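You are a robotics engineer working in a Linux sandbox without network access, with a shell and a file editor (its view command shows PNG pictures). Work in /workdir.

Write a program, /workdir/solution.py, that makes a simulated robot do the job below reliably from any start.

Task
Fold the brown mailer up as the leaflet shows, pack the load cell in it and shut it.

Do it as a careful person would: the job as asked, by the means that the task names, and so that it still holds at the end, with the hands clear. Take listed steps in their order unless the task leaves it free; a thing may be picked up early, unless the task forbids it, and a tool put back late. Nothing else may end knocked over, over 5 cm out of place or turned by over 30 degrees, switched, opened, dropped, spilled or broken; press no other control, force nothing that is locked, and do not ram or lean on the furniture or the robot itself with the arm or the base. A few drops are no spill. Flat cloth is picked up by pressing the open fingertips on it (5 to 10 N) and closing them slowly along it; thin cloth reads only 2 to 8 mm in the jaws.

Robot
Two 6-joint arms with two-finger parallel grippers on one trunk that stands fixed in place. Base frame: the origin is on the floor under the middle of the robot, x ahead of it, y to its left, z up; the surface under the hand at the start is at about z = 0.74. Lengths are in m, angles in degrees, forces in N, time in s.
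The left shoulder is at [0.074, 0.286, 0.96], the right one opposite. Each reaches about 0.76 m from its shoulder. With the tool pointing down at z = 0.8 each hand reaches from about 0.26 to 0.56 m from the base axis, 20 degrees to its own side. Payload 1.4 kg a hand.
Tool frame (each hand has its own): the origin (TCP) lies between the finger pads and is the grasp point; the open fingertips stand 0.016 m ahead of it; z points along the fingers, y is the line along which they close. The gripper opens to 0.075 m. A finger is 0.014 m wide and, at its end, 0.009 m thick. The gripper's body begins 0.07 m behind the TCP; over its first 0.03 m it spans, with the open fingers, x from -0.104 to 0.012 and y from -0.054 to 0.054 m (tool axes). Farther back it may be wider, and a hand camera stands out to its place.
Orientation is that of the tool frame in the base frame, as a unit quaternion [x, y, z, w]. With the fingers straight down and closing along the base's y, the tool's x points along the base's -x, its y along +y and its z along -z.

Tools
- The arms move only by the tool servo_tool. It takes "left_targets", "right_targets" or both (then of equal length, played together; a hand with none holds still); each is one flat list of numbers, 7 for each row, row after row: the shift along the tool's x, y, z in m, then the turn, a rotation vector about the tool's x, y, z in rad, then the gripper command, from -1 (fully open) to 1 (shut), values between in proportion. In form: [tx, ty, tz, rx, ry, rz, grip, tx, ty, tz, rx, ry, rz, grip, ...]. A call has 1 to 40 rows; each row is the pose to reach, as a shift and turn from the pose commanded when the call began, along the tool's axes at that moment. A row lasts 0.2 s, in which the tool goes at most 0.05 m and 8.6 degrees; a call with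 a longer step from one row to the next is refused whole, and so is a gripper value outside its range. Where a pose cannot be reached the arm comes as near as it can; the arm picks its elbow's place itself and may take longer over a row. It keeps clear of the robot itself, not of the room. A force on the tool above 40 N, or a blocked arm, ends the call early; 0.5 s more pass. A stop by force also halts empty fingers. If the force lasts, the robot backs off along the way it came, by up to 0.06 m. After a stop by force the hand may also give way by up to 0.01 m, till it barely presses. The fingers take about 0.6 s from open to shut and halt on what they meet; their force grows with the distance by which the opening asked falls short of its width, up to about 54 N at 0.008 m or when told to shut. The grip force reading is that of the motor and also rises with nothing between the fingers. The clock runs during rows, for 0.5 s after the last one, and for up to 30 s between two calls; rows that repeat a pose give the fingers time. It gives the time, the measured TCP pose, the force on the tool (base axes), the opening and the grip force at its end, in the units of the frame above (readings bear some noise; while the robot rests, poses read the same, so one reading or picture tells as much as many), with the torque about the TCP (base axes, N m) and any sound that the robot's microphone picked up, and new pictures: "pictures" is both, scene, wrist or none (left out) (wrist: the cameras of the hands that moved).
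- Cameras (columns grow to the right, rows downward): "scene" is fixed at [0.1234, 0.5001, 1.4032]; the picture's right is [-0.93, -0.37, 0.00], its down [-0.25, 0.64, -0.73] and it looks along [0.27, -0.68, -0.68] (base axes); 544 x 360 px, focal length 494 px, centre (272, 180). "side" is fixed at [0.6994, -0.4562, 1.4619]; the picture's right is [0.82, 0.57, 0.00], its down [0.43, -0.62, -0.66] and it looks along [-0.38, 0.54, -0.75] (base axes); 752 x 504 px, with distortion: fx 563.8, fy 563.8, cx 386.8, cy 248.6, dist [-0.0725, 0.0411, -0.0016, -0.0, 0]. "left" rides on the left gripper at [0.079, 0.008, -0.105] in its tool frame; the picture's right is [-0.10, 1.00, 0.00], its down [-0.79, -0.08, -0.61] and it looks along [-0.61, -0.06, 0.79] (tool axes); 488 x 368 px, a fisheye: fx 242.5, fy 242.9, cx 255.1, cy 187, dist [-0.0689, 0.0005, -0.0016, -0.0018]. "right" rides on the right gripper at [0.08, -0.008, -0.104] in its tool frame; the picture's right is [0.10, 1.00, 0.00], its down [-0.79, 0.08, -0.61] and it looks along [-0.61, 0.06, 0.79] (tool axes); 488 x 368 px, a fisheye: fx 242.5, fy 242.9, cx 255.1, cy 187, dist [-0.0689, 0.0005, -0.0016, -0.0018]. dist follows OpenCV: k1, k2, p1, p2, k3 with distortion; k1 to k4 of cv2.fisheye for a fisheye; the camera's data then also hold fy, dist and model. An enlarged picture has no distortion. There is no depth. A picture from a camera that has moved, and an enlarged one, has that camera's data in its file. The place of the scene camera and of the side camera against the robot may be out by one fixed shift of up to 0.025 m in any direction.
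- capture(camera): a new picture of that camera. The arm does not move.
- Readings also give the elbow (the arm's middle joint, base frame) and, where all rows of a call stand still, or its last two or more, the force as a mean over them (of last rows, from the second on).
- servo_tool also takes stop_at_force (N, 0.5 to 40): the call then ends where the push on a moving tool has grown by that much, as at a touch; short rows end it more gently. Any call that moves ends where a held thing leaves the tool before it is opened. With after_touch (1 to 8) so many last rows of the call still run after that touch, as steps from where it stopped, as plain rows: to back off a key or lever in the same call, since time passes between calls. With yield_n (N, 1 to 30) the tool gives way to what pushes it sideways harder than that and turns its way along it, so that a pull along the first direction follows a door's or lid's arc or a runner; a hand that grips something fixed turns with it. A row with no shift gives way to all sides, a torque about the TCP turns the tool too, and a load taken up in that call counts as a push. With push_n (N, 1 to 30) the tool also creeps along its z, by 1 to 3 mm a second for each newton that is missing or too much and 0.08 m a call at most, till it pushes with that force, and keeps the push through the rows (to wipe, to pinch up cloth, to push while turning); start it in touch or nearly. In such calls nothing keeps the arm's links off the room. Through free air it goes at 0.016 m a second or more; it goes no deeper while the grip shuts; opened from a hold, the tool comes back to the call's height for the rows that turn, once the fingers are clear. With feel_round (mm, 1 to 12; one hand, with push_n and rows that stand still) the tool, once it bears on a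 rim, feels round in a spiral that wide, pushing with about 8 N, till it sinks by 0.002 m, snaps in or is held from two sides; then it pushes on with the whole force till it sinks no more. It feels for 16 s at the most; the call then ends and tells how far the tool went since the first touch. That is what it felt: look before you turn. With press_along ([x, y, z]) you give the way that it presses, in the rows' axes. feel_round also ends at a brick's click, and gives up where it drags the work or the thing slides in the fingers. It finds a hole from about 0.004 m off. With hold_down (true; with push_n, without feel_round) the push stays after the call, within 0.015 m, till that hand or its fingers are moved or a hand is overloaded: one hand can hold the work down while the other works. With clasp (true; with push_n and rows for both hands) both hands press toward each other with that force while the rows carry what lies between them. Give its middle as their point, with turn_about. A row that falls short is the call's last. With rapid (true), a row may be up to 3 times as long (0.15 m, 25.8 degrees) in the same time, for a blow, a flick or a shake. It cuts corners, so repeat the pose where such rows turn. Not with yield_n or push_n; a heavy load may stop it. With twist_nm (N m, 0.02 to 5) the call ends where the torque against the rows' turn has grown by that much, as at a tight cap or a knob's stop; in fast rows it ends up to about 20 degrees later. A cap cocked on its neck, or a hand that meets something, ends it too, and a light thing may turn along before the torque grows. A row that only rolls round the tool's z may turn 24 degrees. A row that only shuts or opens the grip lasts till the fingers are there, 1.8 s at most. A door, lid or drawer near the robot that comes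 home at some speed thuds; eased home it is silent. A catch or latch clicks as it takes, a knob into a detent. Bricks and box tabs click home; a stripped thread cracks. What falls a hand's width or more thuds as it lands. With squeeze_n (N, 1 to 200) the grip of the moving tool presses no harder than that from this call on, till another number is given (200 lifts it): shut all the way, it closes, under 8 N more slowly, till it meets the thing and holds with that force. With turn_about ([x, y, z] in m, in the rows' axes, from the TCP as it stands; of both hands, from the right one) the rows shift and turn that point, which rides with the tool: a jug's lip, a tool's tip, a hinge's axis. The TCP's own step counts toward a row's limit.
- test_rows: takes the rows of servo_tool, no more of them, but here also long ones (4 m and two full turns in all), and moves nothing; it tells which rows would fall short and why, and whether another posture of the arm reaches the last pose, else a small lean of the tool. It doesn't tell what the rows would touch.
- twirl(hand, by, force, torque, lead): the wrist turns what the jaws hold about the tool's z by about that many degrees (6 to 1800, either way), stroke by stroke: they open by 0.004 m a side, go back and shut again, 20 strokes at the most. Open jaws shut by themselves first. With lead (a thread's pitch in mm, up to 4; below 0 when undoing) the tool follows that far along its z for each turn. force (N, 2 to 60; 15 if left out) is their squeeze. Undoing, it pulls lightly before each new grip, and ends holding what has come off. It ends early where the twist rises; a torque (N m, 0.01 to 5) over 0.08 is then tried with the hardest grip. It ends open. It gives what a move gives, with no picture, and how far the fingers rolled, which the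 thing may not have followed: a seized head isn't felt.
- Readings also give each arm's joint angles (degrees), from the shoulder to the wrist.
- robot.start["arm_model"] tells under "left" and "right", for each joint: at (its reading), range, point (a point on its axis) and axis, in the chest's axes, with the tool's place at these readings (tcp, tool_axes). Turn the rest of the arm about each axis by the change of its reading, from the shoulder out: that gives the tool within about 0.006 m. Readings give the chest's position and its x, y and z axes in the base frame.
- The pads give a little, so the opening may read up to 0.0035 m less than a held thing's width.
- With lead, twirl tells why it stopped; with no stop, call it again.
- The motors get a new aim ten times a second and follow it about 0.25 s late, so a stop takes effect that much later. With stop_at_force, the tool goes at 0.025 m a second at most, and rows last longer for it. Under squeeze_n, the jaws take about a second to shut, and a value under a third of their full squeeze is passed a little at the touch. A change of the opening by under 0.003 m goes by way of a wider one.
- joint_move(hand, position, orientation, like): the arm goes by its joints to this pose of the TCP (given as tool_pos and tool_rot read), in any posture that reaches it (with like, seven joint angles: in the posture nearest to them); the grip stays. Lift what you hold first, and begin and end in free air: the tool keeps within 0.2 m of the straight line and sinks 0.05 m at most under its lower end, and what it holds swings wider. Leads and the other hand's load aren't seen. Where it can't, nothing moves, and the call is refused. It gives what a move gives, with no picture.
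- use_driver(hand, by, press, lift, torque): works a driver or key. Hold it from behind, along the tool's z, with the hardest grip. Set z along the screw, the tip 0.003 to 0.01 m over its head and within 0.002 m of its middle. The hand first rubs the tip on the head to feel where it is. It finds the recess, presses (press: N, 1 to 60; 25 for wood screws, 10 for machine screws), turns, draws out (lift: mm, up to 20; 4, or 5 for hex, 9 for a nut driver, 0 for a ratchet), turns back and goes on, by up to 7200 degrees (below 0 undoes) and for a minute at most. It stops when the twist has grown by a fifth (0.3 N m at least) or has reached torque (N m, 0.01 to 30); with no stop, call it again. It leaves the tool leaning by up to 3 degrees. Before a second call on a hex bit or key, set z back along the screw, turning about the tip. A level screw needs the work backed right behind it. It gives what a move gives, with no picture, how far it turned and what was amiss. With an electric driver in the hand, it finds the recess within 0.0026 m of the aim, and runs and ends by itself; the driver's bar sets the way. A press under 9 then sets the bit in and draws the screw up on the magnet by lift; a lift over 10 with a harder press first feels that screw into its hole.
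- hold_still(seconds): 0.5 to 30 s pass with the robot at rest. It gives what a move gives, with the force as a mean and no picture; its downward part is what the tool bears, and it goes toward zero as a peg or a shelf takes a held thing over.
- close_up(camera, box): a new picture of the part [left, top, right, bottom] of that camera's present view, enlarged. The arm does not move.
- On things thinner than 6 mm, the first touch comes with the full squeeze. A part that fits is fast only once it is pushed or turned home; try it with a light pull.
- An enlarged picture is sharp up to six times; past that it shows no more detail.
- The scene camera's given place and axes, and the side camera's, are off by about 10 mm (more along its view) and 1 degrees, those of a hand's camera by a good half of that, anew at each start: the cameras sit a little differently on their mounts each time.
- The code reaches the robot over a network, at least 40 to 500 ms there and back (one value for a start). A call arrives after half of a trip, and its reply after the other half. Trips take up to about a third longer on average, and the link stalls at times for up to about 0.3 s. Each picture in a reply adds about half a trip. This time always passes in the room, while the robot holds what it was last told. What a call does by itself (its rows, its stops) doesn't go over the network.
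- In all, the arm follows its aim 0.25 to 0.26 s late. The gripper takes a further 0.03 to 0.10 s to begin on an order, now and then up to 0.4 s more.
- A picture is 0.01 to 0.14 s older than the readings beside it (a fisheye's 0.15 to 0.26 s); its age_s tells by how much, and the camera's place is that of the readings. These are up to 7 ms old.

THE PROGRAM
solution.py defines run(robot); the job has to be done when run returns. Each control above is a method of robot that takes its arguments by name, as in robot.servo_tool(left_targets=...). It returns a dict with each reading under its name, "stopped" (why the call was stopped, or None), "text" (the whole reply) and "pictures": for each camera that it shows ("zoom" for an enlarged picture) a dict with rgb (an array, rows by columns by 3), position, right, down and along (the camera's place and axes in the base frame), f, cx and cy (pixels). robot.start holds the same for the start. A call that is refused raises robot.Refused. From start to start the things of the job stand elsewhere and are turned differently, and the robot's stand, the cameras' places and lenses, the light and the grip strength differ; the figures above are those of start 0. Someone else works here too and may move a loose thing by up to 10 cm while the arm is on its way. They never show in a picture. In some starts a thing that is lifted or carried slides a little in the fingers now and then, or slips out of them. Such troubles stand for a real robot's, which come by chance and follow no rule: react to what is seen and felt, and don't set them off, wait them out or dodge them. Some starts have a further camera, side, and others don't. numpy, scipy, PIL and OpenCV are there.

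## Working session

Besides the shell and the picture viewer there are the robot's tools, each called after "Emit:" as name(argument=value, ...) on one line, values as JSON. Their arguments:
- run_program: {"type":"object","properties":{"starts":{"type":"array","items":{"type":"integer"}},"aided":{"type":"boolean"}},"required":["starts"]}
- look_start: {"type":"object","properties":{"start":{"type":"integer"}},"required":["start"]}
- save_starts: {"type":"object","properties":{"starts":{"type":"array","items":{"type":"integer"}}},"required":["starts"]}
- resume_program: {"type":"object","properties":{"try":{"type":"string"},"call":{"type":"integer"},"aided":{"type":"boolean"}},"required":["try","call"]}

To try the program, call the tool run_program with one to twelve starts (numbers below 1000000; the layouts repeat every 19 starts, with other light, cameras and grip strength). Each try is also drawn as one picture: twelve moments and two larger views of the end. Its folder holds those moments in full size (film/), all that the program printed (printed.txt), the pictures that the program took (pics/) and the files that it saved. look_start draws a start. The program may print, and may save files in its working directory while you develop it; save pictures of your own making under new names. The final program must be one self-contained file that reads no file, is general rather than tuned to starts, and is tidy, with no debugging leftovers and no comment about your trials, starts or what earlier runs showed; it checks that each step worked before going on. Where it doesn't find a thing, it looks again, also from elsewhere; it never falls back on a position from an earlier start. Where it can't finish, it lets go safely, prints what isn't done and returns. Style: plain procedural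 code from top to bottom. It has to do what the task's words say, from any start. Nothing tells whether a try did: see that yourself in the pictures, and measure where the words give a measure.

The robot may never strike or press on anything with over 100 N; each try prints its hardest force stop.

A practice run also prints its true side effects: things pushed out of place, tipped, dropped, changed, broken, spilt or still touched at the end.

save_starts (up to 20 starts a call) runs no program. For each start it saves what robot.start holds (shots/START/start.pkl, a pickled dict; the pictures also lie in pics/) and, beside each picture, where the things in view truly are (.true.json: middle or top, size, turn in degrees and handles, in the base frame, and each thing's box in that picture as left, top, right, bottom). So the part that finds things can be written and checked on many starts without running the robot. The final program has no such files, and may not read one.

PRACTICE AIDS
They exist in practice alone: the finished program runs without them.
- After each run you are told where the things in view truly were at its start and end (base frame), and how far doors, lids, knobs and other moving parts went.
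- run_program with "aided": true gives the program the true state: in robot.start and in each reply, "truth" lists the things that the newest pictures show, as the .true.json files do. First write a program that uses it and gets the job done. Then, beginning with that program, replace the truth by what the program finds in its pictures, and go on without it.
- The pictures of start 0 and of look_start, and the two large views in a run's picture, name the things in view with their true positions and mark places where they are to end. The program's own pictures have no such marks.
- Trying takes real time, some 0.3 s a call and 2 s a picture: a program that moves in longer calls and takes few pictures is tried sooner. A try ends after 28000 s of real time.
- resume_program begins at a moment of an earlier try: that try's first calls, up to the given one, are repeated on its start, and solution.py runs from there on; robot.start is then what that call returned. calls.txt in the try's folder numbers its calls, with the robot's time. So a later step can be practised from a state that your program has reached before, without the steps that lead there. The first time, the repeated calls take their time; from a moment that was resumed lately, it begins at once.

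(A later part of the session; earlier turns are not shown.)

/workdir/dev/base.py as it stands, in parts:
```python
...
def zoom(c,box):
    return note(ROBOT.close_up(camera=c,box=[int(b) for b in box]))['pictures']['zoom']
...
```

```bash
cd /workdir && ls runs/091_start61 runs/091_start61/film; ls runs/091_start61/pics | wc -l; ls runs/091_start61/pics | tr '\n' ' ' | cut -c1-3000; head -5 runs/091_start61/calls.txt | cut -c1-300; cat runs/091_start61/printed.txt; cat crop.py; cat dev/fw.py
```

```text
runs/091_start61:
calls.txt
film
film.png
pics
printed.txt
solution.py

runs/091_start61/film:
00_0s.png
01_41s.png
02_81s.png
03_123s.png
04_183s.png
05_261s.png
06_406s.png
07_558s.png
08_728s.png
09_854s.png
10_1003s.png
11_1170s.png
154
000_left.json 000_left.png 000_right.json 000_right.png 000_scene.json 000_scene.png 000_side.json 000_side.png 009_left.json 009_left.png 011_right.json 011_right.png 015_left.json 015_left.png 018_left.json 018_left.png 020_left.json 020_left.png 023_left.json 023_left.png 026_left.json 026_left.png 028_left.json 028_left.png 033_right.json 033_right.png 035_right.json 035_right.png 038_right.json 038_right.png 040_right.json 040_right.png 043_right.json 043_right.png 045_right.json 045_right.png 050_left.json 050_left.png 054_right.json 054_right.png 058_right.json 058_right.png 070_right.json 070_right.png 075_left.json 075_left.png 086_left.json 086_left.png 097_left.json 097_left.png 110_left.json 110_left.png 123_left.json 123_left.png 127_left.json 127_left.png 138_left.json 138_left.png 142_right.json 142_right.png 153_right.json 153_right.png 157_right.json 157_right.png 184_right.json 184_right.png 187_right.json 187_right.png 198_right.json 198_right.png 202_left.json 202_left.png 213_left.json 213_left.png 216_right.json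 216_right.png 224_left.json 224_left.png 235_left.json 235_left.png 237_left.json 237_left.png 248_right.json 248_right.png 259_right.json 259_right.png 261_right.json 261_right.png 272_right.json 272_right.png 274_right.json 274_right.png 285_left.json 285_left.png 304_right.json 304_right.png 336_left.json 336_left.png 339_right.json 339_right.png 347_left.json 347_left.png 356_left.json 356_left.png 359_left.json 359_left.png 369_right.json 369_right.png 385_left.json 385_left.png 405_right.json 405_right.png 408_left.json 408_left.png 416_right.json 416_right.png 426_left.json 426_left.png 445_right.json 445_right.png 448_right.json 448_right.png 450_right.json 450_right.png 452_right.json 452_right.png 455_right.json 455_right.png 462_right.json 462_right.png 464_right.json 464_right.png 467_right.json 467_right.png 476_right.json 476_right.png 478_right.json 478_right.png 482_left.json 482_left.png 489_right.json 489_right.png 510_left.json 510_left.png 531_left.json 531_left.png 534_left.json 534_left.png 571_left.json 571_left.png 573_left.json 573_left.png 586_left.json 586_left.png 
1 1.1 s servo_tool
2 2.7 s servo_tool
3 3.6 s joint_move
4 4.7 s servo_tool
5 6.3 s servo_tool
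The mailer is folded, packed and shut.
# crop.py RUN.START x0 y0 x1 y1 cols n1 n2 ... -> /tmp/s.jpg
import cv2,numpy as np,sys,glob
d=glob.glob('/workdir/runs/%03d_start%s'%(int(sys.argv[1].split('.')[0]),(sys.argv[1].split('.')+['*'])[1]))[0]
x0,y0,x1,y1,cols=map(int,sys.argv[2:7]);ims=[]
for f in sys.argv[7:]:
    im=cv2.imread(f'{d}/tr{int(f):03d}.jpg')[y0:y1,x0:x1]; im=cv2.resize(im,(360,int(360*(y1-y0)/(x1-x0))),interpolation=cv2.INTER_CUBIC); im=(255*(im/255.)**.7).astype(np.uint8)
    cv2.putText(im,str(f),(4,16),0,0.6,(0,255,255),1); ims.append(im)
while len(ims)%cols: ims.append(ims[0]*0)
cv2.imwrite('/tmp/s.jpg',np.vstack([np.hstack(ims[i:i+cols]) for i in range(0,len(ims),cols)]))
import sys,glob,pickle
exec(open('/workdir/dev/ld.py').read())
for spec in sys.argv[1:]:
    r,a,b,*H=spec.split(':');LOG=pickle.load(open(rundir(r)+'/log.pkl','rb'));print('##',r)
    for i,e in enumerate(LOG[:-1]):
        if not int(a)<=e[0]<=int(b) or 'left_tool_pos' not in e[2] or e[1][-1] in('snapshot','park','set_aim','stand_back'): continue
        S.update(e[4]);S['reply']=e[2];aim=LOG[i+1][3]
        h={'l':'left','r':'right'}[H[0]] if H else min(HANDS,key=lambda h:reading(h)[2,3])
        q=inverse(h,reading(h))[0];tau=STIFFNESS*np.radians(inverse(h,aim[h])[0]-q);J=jacobian(h,q,END);W=np.diag(1/np.sqrt(STIFFNESS))
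        F=S['mailer'][:3,:3].T@np.linalg.lstsq(W@J.T,W@tau,rcond=None)[0]
        T=inv(S['mailer'])@tool_pose(h);g=opening(h);tips=apply(T,[[0,-g/2-4,17.5],[0,g/2+4,17.5]]);tips=tips[tips[:,1].argsort()]
        print(e[0],e[1][-1][:6],h[0],*tips,'g%.1f'%g,'Fest',F,'read',S['mailer'][:3,:3].T@np.array(e[2][h+'_wrist_force']),*(['q',q] if len(H)>1 else []),'STOP' if e[2]['stopped'] else '')
```

```bash
cd /workdir && cat > dev/sheet.py <<'EOF'
# sheet.py RUNDIR cols n1 n2 ... -> /tmp/s.jpg (the program's own pictures)
import cv2,numpy as np,sys,glob
d='/workdir/runs/'+sys.argv[1];cols=int(sys.argv[2]);ims=[]
for n in sys.argv[3:]:
    for f in sorted(glob.glob(f'{d}/pics/{int(n):03d}_*.png')):
        im=cv2.imread(f)[20:300,60:450]; im=(255*(im/255.)**.65).astype(np.uint8)
        cv2.putText(im,f.split('/')[-1][:-4],(4,16),0,0.6,(0,255,255),1); ims.append(im)
while len(ims)%cols: ims.append(ims[0]*0)
cv2.imwrite('/tmp/s.jpg',np.vstack([np.hstack(ims[i:i+cols]) for i in range(0,len(ims),cols)]))
EOF
python3 dev/sheet.py 091_start61 4 274 285 304 336 339 347 356 359 369 385 405 408 416 426 445 448 450 452 455 476; sed -n 1,400p src/p3.py
```

```text
# ---------------------------------------------------------------- key poses

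END = np.array([0, 0, 17.5])        # between the fingertips
X, Y, Z = np.eye(3)
FLOOR_PLAN = on_table(0, 0, 0)
NUDGES = [spin(2 * unit(np.array(axis))) for axis in product((-1, 0, 1), repeat=3)]
DETOURS = [(0, 0, 0), (0, 0, 35), (0, 40, 15), (-40, 0, 20), (0, 0, 80), (0, 80, 40), (-50, 50, 60)]
DECK = np.array([[0, 0, 860]]), np.array([[207, 410, 25]])      # the robot's own deck, as a box
DECK_EDGES = np.array(list(product([207], range(-410, 411, 20), (835, 885))))


def key(place, turn, point=END, gap=0, push=(0, 0, 0), frame=None):
    """A point of the tool at a place in the mailer's frame, with the hand's turn, its gap and its push."""
    return {'frame': S['mailer'] if frame is None else frame, 'place': np.array(place, float), 'turn': turn,
            'point': np.array(point, float), 'gap': gap, 'push': np.array(push, float)}


def key_at(tool, gap):
    return key((0, 0, 0), np.eye(3), (0, 0, 0), gap, frame=tool)


def vary(k, by=(0, 0, 0), **changes):
    return {**k, 'place': k['place'] + by, **changes}


def eased(k, by=(0, 0, 0), **changes):
    return vary(k, by, push=np.zeros(3), **changes)


def backed(k, distance, up=0):
    return eased(k, up * Z - distance * k['turn'][:, 2])


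def tilted(k, pivot, turn, by=(0, 0, 0)):
    """This key, turned about a point of the mailer and shifted."""
    return vary(k, frame=k['frame'] @ pose(pivot - turn @ pivot + by, turn))


def key_pose(k):
    return k['frame'] @ pose(k['place'] - k['turn'] @ k['point'], k['turn'])


def lean(camera, towards, by):
    """Fingers down and the camera at one azimuth; then the hand leant over towards another."""
    return rz(towards) @ ry(by) @ rz(camera - towards) @ rx(180)


def tip(turn, way, gap=0, finger=None):
    """The point of the fingertips that leads that way; with finger, of the finger on that side alone."""
    x, y, _ = np.tanh(8 * turn.T @ way)
    if finger is None:
        return np.array([7 * x, (gap / 2 + 7.5) * y, END[2]])
    return np.array([7 * x, np.sign(turn[:, 1] @ finger) * (gap / 2 + 3.75) + 3.75 * y, END[2]])


def on_panel(name, x, y, angles, off=0):
    """A point of the flat blank's underside, or that far off it, as it lies now; and the way it folds."""
    frame = panel_frames(angles)[name]
    return apply(frame, [x, y, -CARD / 2 - off]), frame[:3, 2]


def touch(name, x, y, angles, turn, off=0, force=0, gap=0, finger=None):
    place, way = on_panel(name, x, y, angles, off)
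    return key(place, turn, tip(turn, way, gap, finger), gap, force * way)


def fingertips(hand, point=END):
    return apply(inv(S['mailer']) @ tool_pose(hand), point)


def joints_for(hand, k):
    """The joint angles to ask for, so that the soft arm comes to this key and pushes as it says; and their margin."""
    q, margin = inverse(hand, key_pose(k))
    if k['push'].any():
        q = q + np.degrees(jacobian(hand, q, k['point']).T @ k['frame'][:3, :3] @ k['push'] / STIFFNESS)
    q = q - S['offsets'][hand]
    return q, min(margin + 3, inverse(hand, forward(hand, q))[1], (q - LIMITS[:, 0]).min(), (LIMITS[:, 1] - q).min())


def command(hand, k):
    """The pose to ask for at this key. At the edge of the arm's reach, the hand is turned as little as will do."""
    for _ in range(12):
        q, margin = joints_for(hand, k)
        if margin > 2:
            return forward(hand, q)
        k = max((vary(k, turn=turn @ k['turn']) for turn in NUDGES), key=lambda trial: joints_for(hand, trial)[1])
    raise Trouble(f'the {hand} hand cannot reach')


def leeway(hand, k):
    """The least room that the arm has at this key: to its limits, the deck, the table and what stands there."""
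    tool, area = key_pose(k), S['area']
    q, margin = joints_for(hand, k)
    if margin < -4:
        return 3 * margin
    corners = hand_corners(tool, k['gap'])
    every, body = corners.reshape(-1, 3), corners[10:].reshape(-1, 3)
    _, y, height = (body - TABLE * Z).T
    beyond_tape = np.maximum(height - 190, (height - (area['tape'] - 50 - y)) / 1.4)
    leaflet = area['far'] + 0.3 * (every[:, 2] - TABLE) - every[:, 0]
    deck = [min(box_distance(hand_corners(there, k['gap']).reshape(-1, 3), *DECK),
                box_distance(apply(inv(there), DECK_EDGES), *hand_boxes(k['gap'])))
            for there in (tool, forward(hand, q))]
    return min(3 * margin, *deck, height.min() + 5, beyond_tape.min() + 10, leaflet.min())


def between_arms(hand, tool, gap):
    """The distance from this arm, with its tool at this pose, to the other arm."""
    other = OTHER[hand]
    there = tool_pose(other)
    arms = [(tool, gap, arm_points(hand, tool)), (there, opening(other), arm_points(other, there))]
    distances = [norm(arms[0][2][:, None] - arms[1][2], axis=2).min() - 2 * ARM_RADIUS]
    for (mine, my_gap, _), (theirs, their_gap, balls) in (arms, arms[::-1]):
        corners = hand_corners(theirs, their_gap).reshape(-1, 3)
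        distances += [box_distance(apply(inv(mine), corners), *hand_boxes(my_gap)),
                      box_distance(apply(inv(mine), balls), *hand_boxes(my_gap)) - ARM_RADIUS]
    return min(distances)


def room_by_card(k):
    places, _, owners = COARSE_RIM
    card = place_points(placed_panels(inv(key_pose(k)) @ S['mailer'], S['angles']), places, owners)
    return box_distance(card, *hand_boxes(k['gap']))


def room_beside(hand, k):
    """The distance from this key's arm to the other arm, and from its hand to the mailer."""
    return min(room_by_card(k), between_arms(hand, key_pose(k), k['gap']))


def room_for(hand, keys):
    return min(leeway(hand, k) for k in keys)


# ---------------------------------------------------------------- motion

def note(reply):
    S['reply'] = reply
    S['clicked'] |= 'click' in str(reply.get('heard'))
    return reply


def set_aim(hand, aim):
    """Go to this pose by the joints, which also settles what the commanded pose is after a stop."""
    try:
        note(S['robot'].joint_move(hand=hand, position=(aim[:3, 3] / 1000).tolist(),
                                   orientation=Rotation.from_matrix(aim[:3, :3]).as_quat().tolist()))
        S['aim'][hand] = aim
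        S['adrift'].discard(hand)
    except S['robot'].Refused:
        S['aim'][hand] = reading(hand)
        S['adrift'].add(hand)


def play(paths, **options):
    """Run a list of (pose, gap) rows for each hand named."""
    length = max(map(len, paths.values()))
    paths = {hand: rows + rows[-1:] * (length - len(rows)) for hand, rows in paths.items()}
    count, targets = min(length, 40), {}
    for hand, rows in paths.items():
        steps = [(inv(S['aim'][hand]) @ aim, gap) for aim, gap in rows[:count]]
        targets[hand + '_targets'] = [float(x) for step, gap in steps for x in (
            *step[:3, 3] / 1000, *np.radians(spin_of(step[:3, :3])), np.clip(1 - gap / 37.5, -1, 1))]
    try:
        reply = note(S['robot'].servo_tool(pictures='none', **targets, **options))
    except S['robot'].Refused as refusal:
        raise Trouble(f'a move was refused: {refusal}')
    stop = reply['stopped']
    if stop and 'left the tool' not in stop:        # card that gives way in the jaws is told as a lost hold
        for hand in HANDS:
            S['gap'][hand] = opening(hand)
            set_aim(hand, reading(hand))
        raise Trouble(stop)
    done = int(stop.split('row ')[1].split()[0]) if stop else count
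    for hand, rows in paths.items():
        S['aim'][hand], S['gap'][hand] = rows[done - 1]
    for hand in HANDS:
        if stop or any(name.startswith(hand) and 'out of reach' in name for name in reply):
            set_aim(hand, S['aim'][hand])
    done -= bool(stop)
    if done < length:
        return play({hand: rows[done:] for hand, rows in paths.items()}, **options)
    return reply


def straight_rows(hand, keys, step=30, turn=7, hold=0):
    rows, start, gap = [], S['aim'][hand], S['gap'][hand]
    for k in keys:
        goal = command(hand, k)
        shift, swing = goal[:3, 3] - start[:3, 3], spin_of(start[:3, :3].T @ goal[:3, :3])
        count = max(1, int(np.ceil(max(norm(shift) / step, norm(swing) / turn))))
        rows += [(pose(start[:3, 3] + u * shift, start[:3, :3] @ spin(u * swing)), gap + u * (k['gap'] - gap))
                 for u in np.arange(1, count + 1) / count]
        start, gap = goal, k['gap']
    return rows + rows[-1:] * hold


def move(hand, *keys, step=30, turn=7, hold=0, **options):
    return play({hand: straight_rows(hand, keys, step, turn, hold)}, **options)


def move_both(keys, step=30, turn=7, hold=0, **options):
    return play({hand: straight_rows(hand, [k], step, turn, hold) for hand, k in keys.items()}, **options)


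def settle(hand, k, way, **options):
    """Go to this key, and make up for what the joints' friction leaves the hand short of it along one way."""
    asked = k
    for _ in range(3):
        move(hand, asked, hold=2, **options)
        error = (apply(inv(k['frame']) @ tool_pose(hand), k['point']) - k['place']) @ way
        if abs(error) < 2:
            break
        asked = vary(asked, -np.clip(error, -5, 5) * way)


def press_through(hand, keys, forces, steady=None):
    """Go from key to key, pushing harder along each one's way where the hand lags; gives the last lag.

    A key for the other hand makes that one steady the work and push the opposite way.
    """
    forces = list(forces)
    for k in keys:
        while True:
            push = forces[0] * k['way']
            both = {hand: vary(k, push=k['push'] + push)}
            if steady:
                both[OTHER[hand]] = vary(steady, push=steady['push'] - push * [0.8, 0.8, 0])
            move_both(both, step=12, hold=1)
            lag = (k['place'] - fingertips(hand, k['point'])) @ k['way']
            if lag < 3 or len(forces) == 1:
                break
            forces.pop(0)
    return lag


def travel(hand, k, hold=1, **options):
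    """Through free air, with all joints turning evenly; the path is raised or bowed out where it lacks room."""
    start, goal = S['aim'][hand], command(hand, k)
    a, b = inverse(hand, start)[0], inverse(hand, goal)[0]

    def along(u, detour):
        here = forward(hand, a + u * (b - a)) if u < 1 else goal.copy()
        here[2, 3] = max(here[2, 3], start[2, 3] + u * (goal[2, 3] - start[2, 3]))
        here[:3, 3] += min(1, 1.5 * sin(180 * u)) * np.array(detour) * [1, -SIDE[hand], 1]
        return here

    def room(detour):
        keys = [key_at(corrected(hand, along(u, detour)), max(k['gap'], S['gap'][hand]))
                for u in np.linspace(0.1, 0.9, 9)]
        return min(12, *[min(room_beside(hand, there), 2 * leeway(hand, there) - 6) for there in keys])

    detour = DETOURS[0]
    if S['mailer'] is not None and room(detour) < 12:
        detour = max(DETOURS, key=lambda detour: room(detour) - norm(detour) / 30)
    rows, last = [], start
    for u in np.linspace(0, 1, 201):
        here = along(u, detour)
        change = inv(last) @ here
        if u == 1 or norm(change[:3, 3]) > 36 or np.trace(change[:3, :3]) < 1 + 2 * cos(6.5):
            rows.append((here, k['gap']))
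            last = here
    play({hand: rows + rows[-1:] * hold}, **options)
    if hand in S['adrift']:
        set_aim(hand, goal)


def wait(seconds):
    note(S['robot'].hold_still(seconds=seconds))


def park_key(hand):
    return key((280, -360 * SIDE[hand], 250), lean(180, 0, 0), END, 75, frame=FLOOR_PLAN)


def park(hand):
    travel(hand, park_key(hand), 0, squeeze_n=200)


def pinch_shut(hand, k, what, squeeze=45):
    """Close the fingers at this key and make sure that one sheet of card is between them."""
    move(hand, eased(k, gap=0), hold=1, squeeze_n=squeeze)
    if not 0.7 < opening(hand) < 4.5:
        raise Trouble(f'the {hand} hand missed the {what}')


def stand_back():
    """Open the fingers a little, draw them out along their own length and take both hands away."""
    S['holds'].clear()
    for hand in HANDS:
        try:
            k = key_at(tool_pose(hand), min(opening(hand) + 20, 75))
            if k['frame'][2, 3] < TABLE + 190:
                move(hand, k, hold=2, squeeze_n=200)
                out = backed(k, 60)
                move(hand, out, step=15)
                move(hand, vary(out, k['frame'][2, :3] * 60))
            park(hand)
        except Trouble:
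            set_aim(hand, key_pose(park_key(hand)))


# ---------------------------------------------------------------- looking

LOCKED, SPRUNG = (90, 80, 100), (50, 52, 65)        # a side wall's outer, top and inner crease
SIDE_STATES = (LOCKED, SPRUNG, (50, 17, 72), (52, 50, 2), (45, 3, 2), (0, 0, 0))


def towards_shoulder(hand, place):
    return azimuth(shoulder(hand)[:2] - place[:2])


def sight_keys(hand, target, options, least=25):
    """Of these (camera, towards, by, distance), those from which the hand can look at a place on the table."""
    home = towards_shoulder(hand, target)
    for camera, towards, by, distance in options:
        point = S['mounts'][hand][:3, 3] + distance * np.array([-sin(22), 0, cos(22)])
        k = key(target - TABLE * Z, lean(home + camera, home + towards, by), point, 75, frame=FLOOR_PLAN)
        if leeway(hand, k) > least and (S['mailer'] is None or room_beside(hand, k) > 35):
            yield k


def glance(hand):
    return make_view(hand, S['robot'].capture(camera=hand)['pictures'][hand])


def snapshot(hand, k):
    travel(hand, k, 2, squeeze_n=200)
    return glance(hand)


def expect(spread, **angles):
    """Note the angles that creases should now have, and how far off they may be."""
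    S['angles'].update(angles)
    S['unsure'].update(dict.fromkeys(angles, spread))


def suspect(*states):
    """Note other states, as crease angles, in which the mailer may be found."""
    S['maybe'] = states


def side_state(hand, bends):
    return dict(zip([name + TAG[hand] for name in ('outer', 'top', 'inner')], bends))


def fit_mailer(view, slack):
    """The share of the silhouette that agrees, the pose and the crease angles that suit this view best."""
    loose = ('front', 'back', 'lid', 'flap', 'outerL', 'outerR', 'wingL', 'wingR')
    sides = [side_state(hand, bends) for hand in S['unheard'] for bends in SIDE_STATES]
    fits = []
    for state in ({}, *S['maybe'], *sides):
        spreads = {**{name: 5 for name in loose if S['angles'][name]}, **S['unsure'], **dict.fromkeys(state, 7)}
        score, frame, angles = rough_fit(view, S['mailer'], {**S['angles'], **state}, spreads, slack)
        frame, angles, share = fine_fit(view, frame, angles, list(spreads))
        fits.append((score + 10000 * share - 150 * bool(state), share, on_table(*planar(frame)), angles))
    return max(fits, key=lambda fit: fit[0])[1:]


def look(hand, slack=10):
    """Measure the mailer's pose and its doubtful creases with this hand's camera; in doubt, from elsewhere too."""
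    s, seen, fits = SIDE[hand], [], []
    target = apply(S['mailer'], [0, 10, 35 if S['angles']['back'] > 30 else 0])
    options = [(s * camera, s * towards, by, distance) for distance in (280, 330, 390)
               for camera, towards in ((40, 10), (10, 10), (40, 40), (-30, -10), (-70, 0), (80, 0))
               for by in (12, 25, 0, 40)]
    for k in sight_keys(hand, target, options):
        if all(norm(key_pose(k)[:3, 3] - place) > 45 for place in seen):
            seen.append(key_pose(k)[:3, 3])
            view = snapshot(hand, k)
            fits.append((*fit_mailer(view, slack), view))
            if fits[-1][0] < 0.6:
                fits.append((*fit_mailer(view, 40), view))
            if fits[-1][0] > 0.86 - 0.06 * len(seen) or len(seen) == 3:
                break
    share, frame, angles, view = max(fits, key=lambda fit: fit[0], default=(0, None, None, None))
    if share < 0.6:
        raise Trouble('the mailer cannot be made out')
    S.update(mailer=frame, angles=angles, unsure={}, maybe=())
    return view


def survey():
    """Raise the hands, and find the blank and the free part of the table."""
    for hand in HANDS:
        k = key_at(reading(hand), 75)
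        move(hand, backed(k, max(TABLE + 250 - k['frame'][2, 3], 0)))
        park(hand)
        set_aim(hand, S['aim'][hand])
    for inwards, by in ((60, 0), (170, 10), (120, 25)):
        views = [snapshot(hand, vary(park_key(hand), (3 * by, SIDE[hand] * inwards, 0), turn=lean(180, 180, by)))
                 for hand in HANDS]
        S['area'] = find_work_area(views)
        frame, share = max(map(find_blank, views), key=lambda found: found[1]) if S['area'] else (None, 0)
        if share > 0.55:
            S['mailer'] = frame
            return
    raise Trouble('the blank is not in sight')
```

View /tmp/s.jpg

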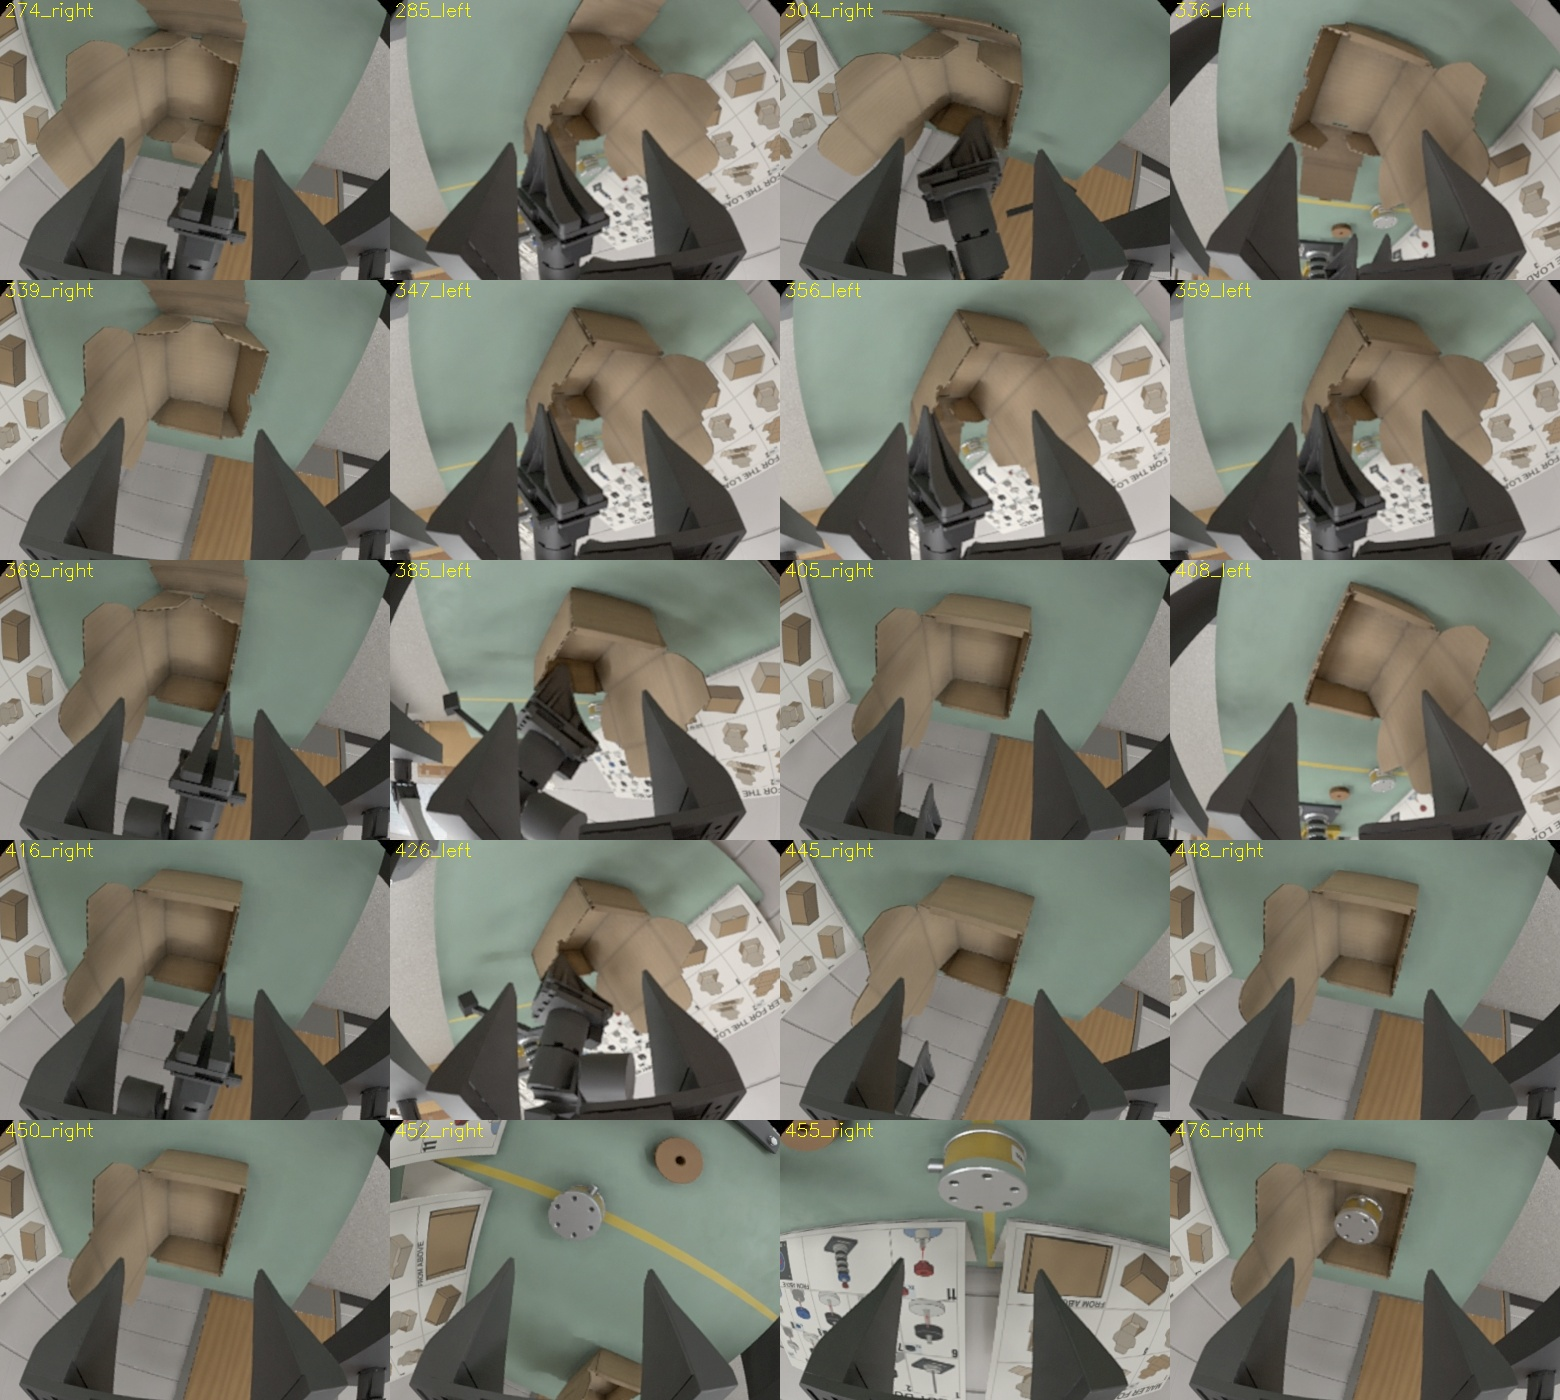

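```bash
cd /workdir && cat > dev/zoom.py <<'EOF'
# zoom.py cols size RUN:n[:cx:cy:half] ... -> /tmp/s.jpg
import cv2,numpy as np,sys,glob
cols=int(sys.argv[1]);size=int(sys.argv[2]);ims=[]
for spec in sys.argv[3:]:
    r,n,*b=spec.split(':');cx,cy,h=map(int,b) if b else (255,120,95)
    a,s=r.split('.')
    for f in sorted(glob.glob(f'/workdir/runs/{int(a):03d}_start{s}/pics/{int(n):03d}_*.png')):
        im=cv2.imread(f)[max(cy-h,0):cy+h,cx-h:cx+h]; im=cv2.resize(im,(size,size),interpolation=cv2.INTER_CUBIC); im=(255*(np.clip(im/200.,0,1))**.7).astype(np.uint8)
        cv2.putText(im,r+' '+f.split('/')[-1][:-4],(4,16),0,0.6,(0,255,255),1); ims.append(im)
while len(ims)%cols: ims.append(ims[0]*0)
cv2.imwrite('/tmp/s.jpg',np.vstack([np.hstack(ims[i:i+cols]) for i in range(0,len(ims),cols)]))
EOF
for s in 66 62 64; do echo $s; ls runs/091_start$s/pics | grep png | sed 's/.png//' | awk -F_ '$1>250' | tr '\n' ' '; echo; cat runs/091_start$s/printed.txt; done
python3 dev/zoom.py 3 480 91.61:369 91.61:405 91.61:408 91.61:416 91.61:448 91.61:482 91.61:571 91.61:573 91.61:586
```

```text
66
256_right 258_right 260_right 263_right 273_left 292_right 310_left 313_left 316_left 324_right 340_left 360_right 364_left 371_right 382_left 403_right 406_left 414_right 424_left 445_right 448_right 450_right 453_right 455_right 458_right 467_right 469_right 472_left 480_right 499_left 521_left 524_left 563_left 566_left 
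Trying to raise the front wall: stopped in row 1 (left hand): the force on the tool passed its limit at 40 N (the readings are from after the stop); the commanded pose is now the measured one.
The mailer is folded, packed and shut.
62
257_left 277_right 300_left 303_left 312_right 329_right 335_right 337_right 340_right 343_right 352_right 355_right 358_left 365_right 386_left 408_left 411_left 445_left 447_left 
The mailer is folded, packed and shut.
64
256_right 258_right 269_left 288_right 308_left 312_left 320_right 337_right 343_right 345_right 347_right 351_right 354_right 356_right 359_right 369_right 371_right 374_left 381_right 402_left 425_left 428_left 456_left 462_right 474_left 477_left 496_left 501_right 514_left 517_left 541_left 546_right 558_left 561_left 608_left 613_right 615_right 637_left 642_right 654_left 657_left 692_left 
Trying to shut the lid: stopped in row 3 (right hand): the arm was blocked; the commanded pose is now the measured one.
Trying to shut the lid: stopped in row 3 (right hand): the arm was blocked; the commanded pose is now the measured one.
Trying to shut the lid: stopped in row 3 (right hand): the arm was blocked; the commanded pose is now the measured one.
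Trying to shut the lid: the tuck flap did not bend.
Trying to shut the lid: the right wing did not fold.
Trying to shut the lid: the lid does not stay shut.
Not done: shut the lid; square the front wall.
```

View /tmp/s.jpg

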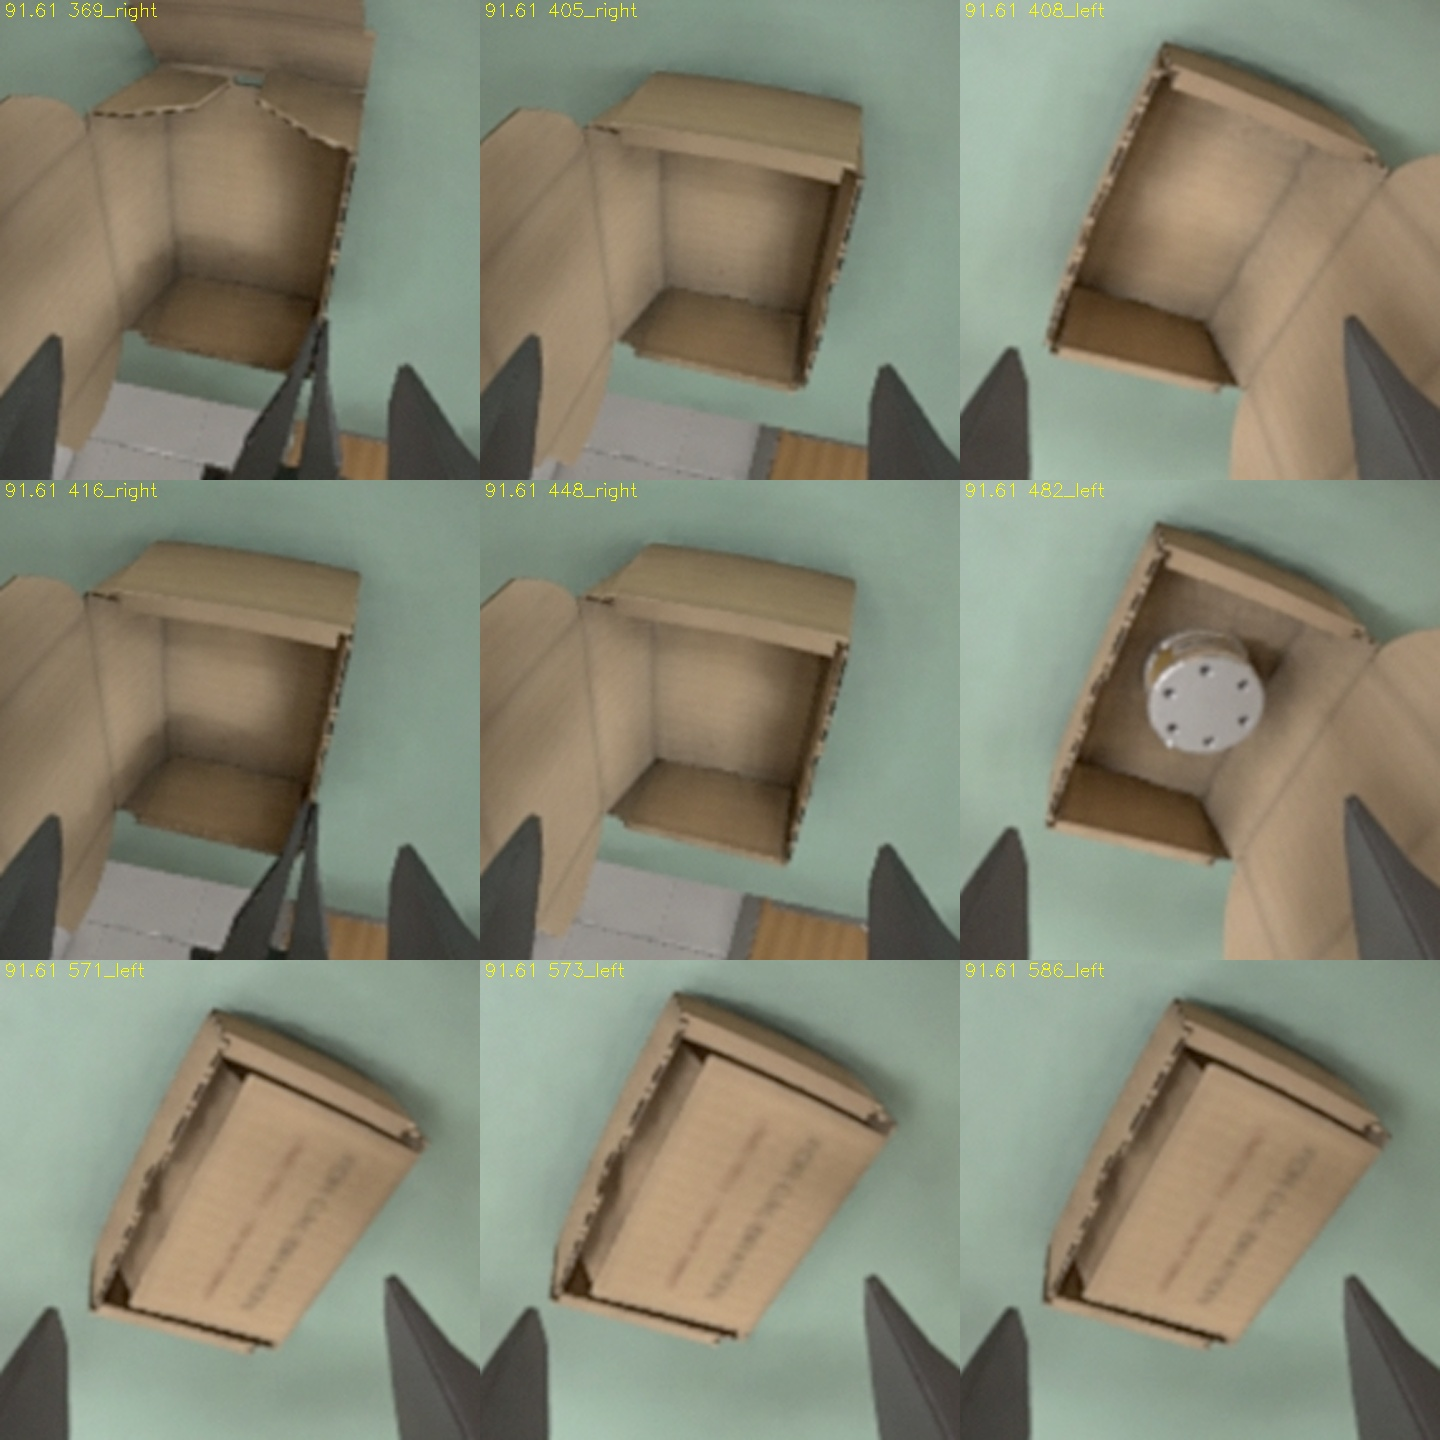

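```bash
cd /workdir && python3 dev/zoom.py 4 400 91.61:285 91.61:304 91.61:336 91.61:359 91.66:273 91.66:292 91.66:310 91.66:316 91.62:257 91.62:277 91.62:300 91.62:303 91.66:324 91.66:360 91.62:312 91.62:335; for s in 61:285:360 66:273:317 62:257:304; do IFS=: read a b c <<< $s; echo "## $a"; awk -v b=$b -v c=$c '$1>=b && $1<=c {printf "%s:%.1f%s ", $1, $2-p, substr($4,1,1)} {p=$2}' runs/091_start$a/calls.txt; echo; done
```

```text
## 61
285:2.3s 286:1.5s 287:1.5s 288:1.3s 289:3.2s 290:0.2c 291:11.6s 292:3.0s 293:0.2c 294:8.6s 295:1.3s 296:2.0s 297:1.7s 298:2.5s 299:3.6s 300:0.2c 301:14.2s 302:3.1s 303:2.8s 304:1.9s 305:1.1s 306:1.6s 307:1.3s 308:3.0s 309:0.3c 310:3.2s 311:0.2c 312:3.7s 313:1.4s 314:1.9s 315:1.7s 316:1.2s 317:1.1s 318:1.9s 319:1.5s 320:2.3s 321:0.2c 322:5.1s 323:1.7s 324:2.4s 325:4.1s 326:3.3s 327:1.8s 328:0.9j 329:0.9j 330:1.0s 331:1.1s 332:1.1s 333:1.1s 334:1.9s 335:2.4s 336:0.2c 337:3.9s 338:1.3s 339:2.5s 340:1.9s 341:2.8s 342:1.5s 343:2.0s 344:2.4s 345:2.1s 346:1.9s 347:2.0s 348:1.3s 349:1.1s 350:2.5s 351:1.8s 352:1.5s 353:1.3s 354:3.6s 355:0.2c 356:14.2s 357:3.0s 358:0.2c 359:12.0s 360:1.3s 
## 66
273:2.3s 274:0.2c 275:3.3s 276:1.3s 277:1.9s 278:1.8s 279:3.7s 280:1.9s 281:3.9s 282:0.2c 283:5.1s 284:1.7s 285:2.4s 286:3.9s 287:3.3s 288:1.8s 289:1.0j 290:0.9j 291:0.9s 292:1.1s 293:1.1s 294:1.1s 295:2.1s 296:1.9s 297:0.2c 298:3.2s 299:1.3s 300:2.3s 301:2.1s 302:2.6s 303:1.5s 304:1.9s 305:2.0s 306:1.9s 307:2.0s 308:1.9s 309:1.3s 310:1.7s 311:2.3s 312:1.7s 313:1.5s 314:1.3s 315:3.7s 316:0.2c 317:14.2s 
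## 62
257:1.2s 258:2.9s 259:0.1c 260:6.0s 261:1.3s 262:0.1c 263:4.2s 264:1.2s 265:1.8s 266:1.8s 267:3.2s 268:1.6s 269:4.3s 270:0.1c 271:5.1s 272:1.6s 273:2.2s 274:4.0s 275:4.1s 276:1.5s 277:1.3j 278:0.8j 279:0.8s 280:1.4s 281:1.4s 282:1.4s 283:1.4s 284:1.2s 285:3.8s 286:0.1c 287:2.1s 288:1.0s 289:1.8s 290:3.7s 291:1.4s 292:0.0c 293:2.2s 294:0.1c 295:3.7s 296:0.1c 297:5.0s 298:1.4s 299:0.1c 300:2.1s 301:2.0s 302:4.2s 303:5.6s 304:1.9s 
```

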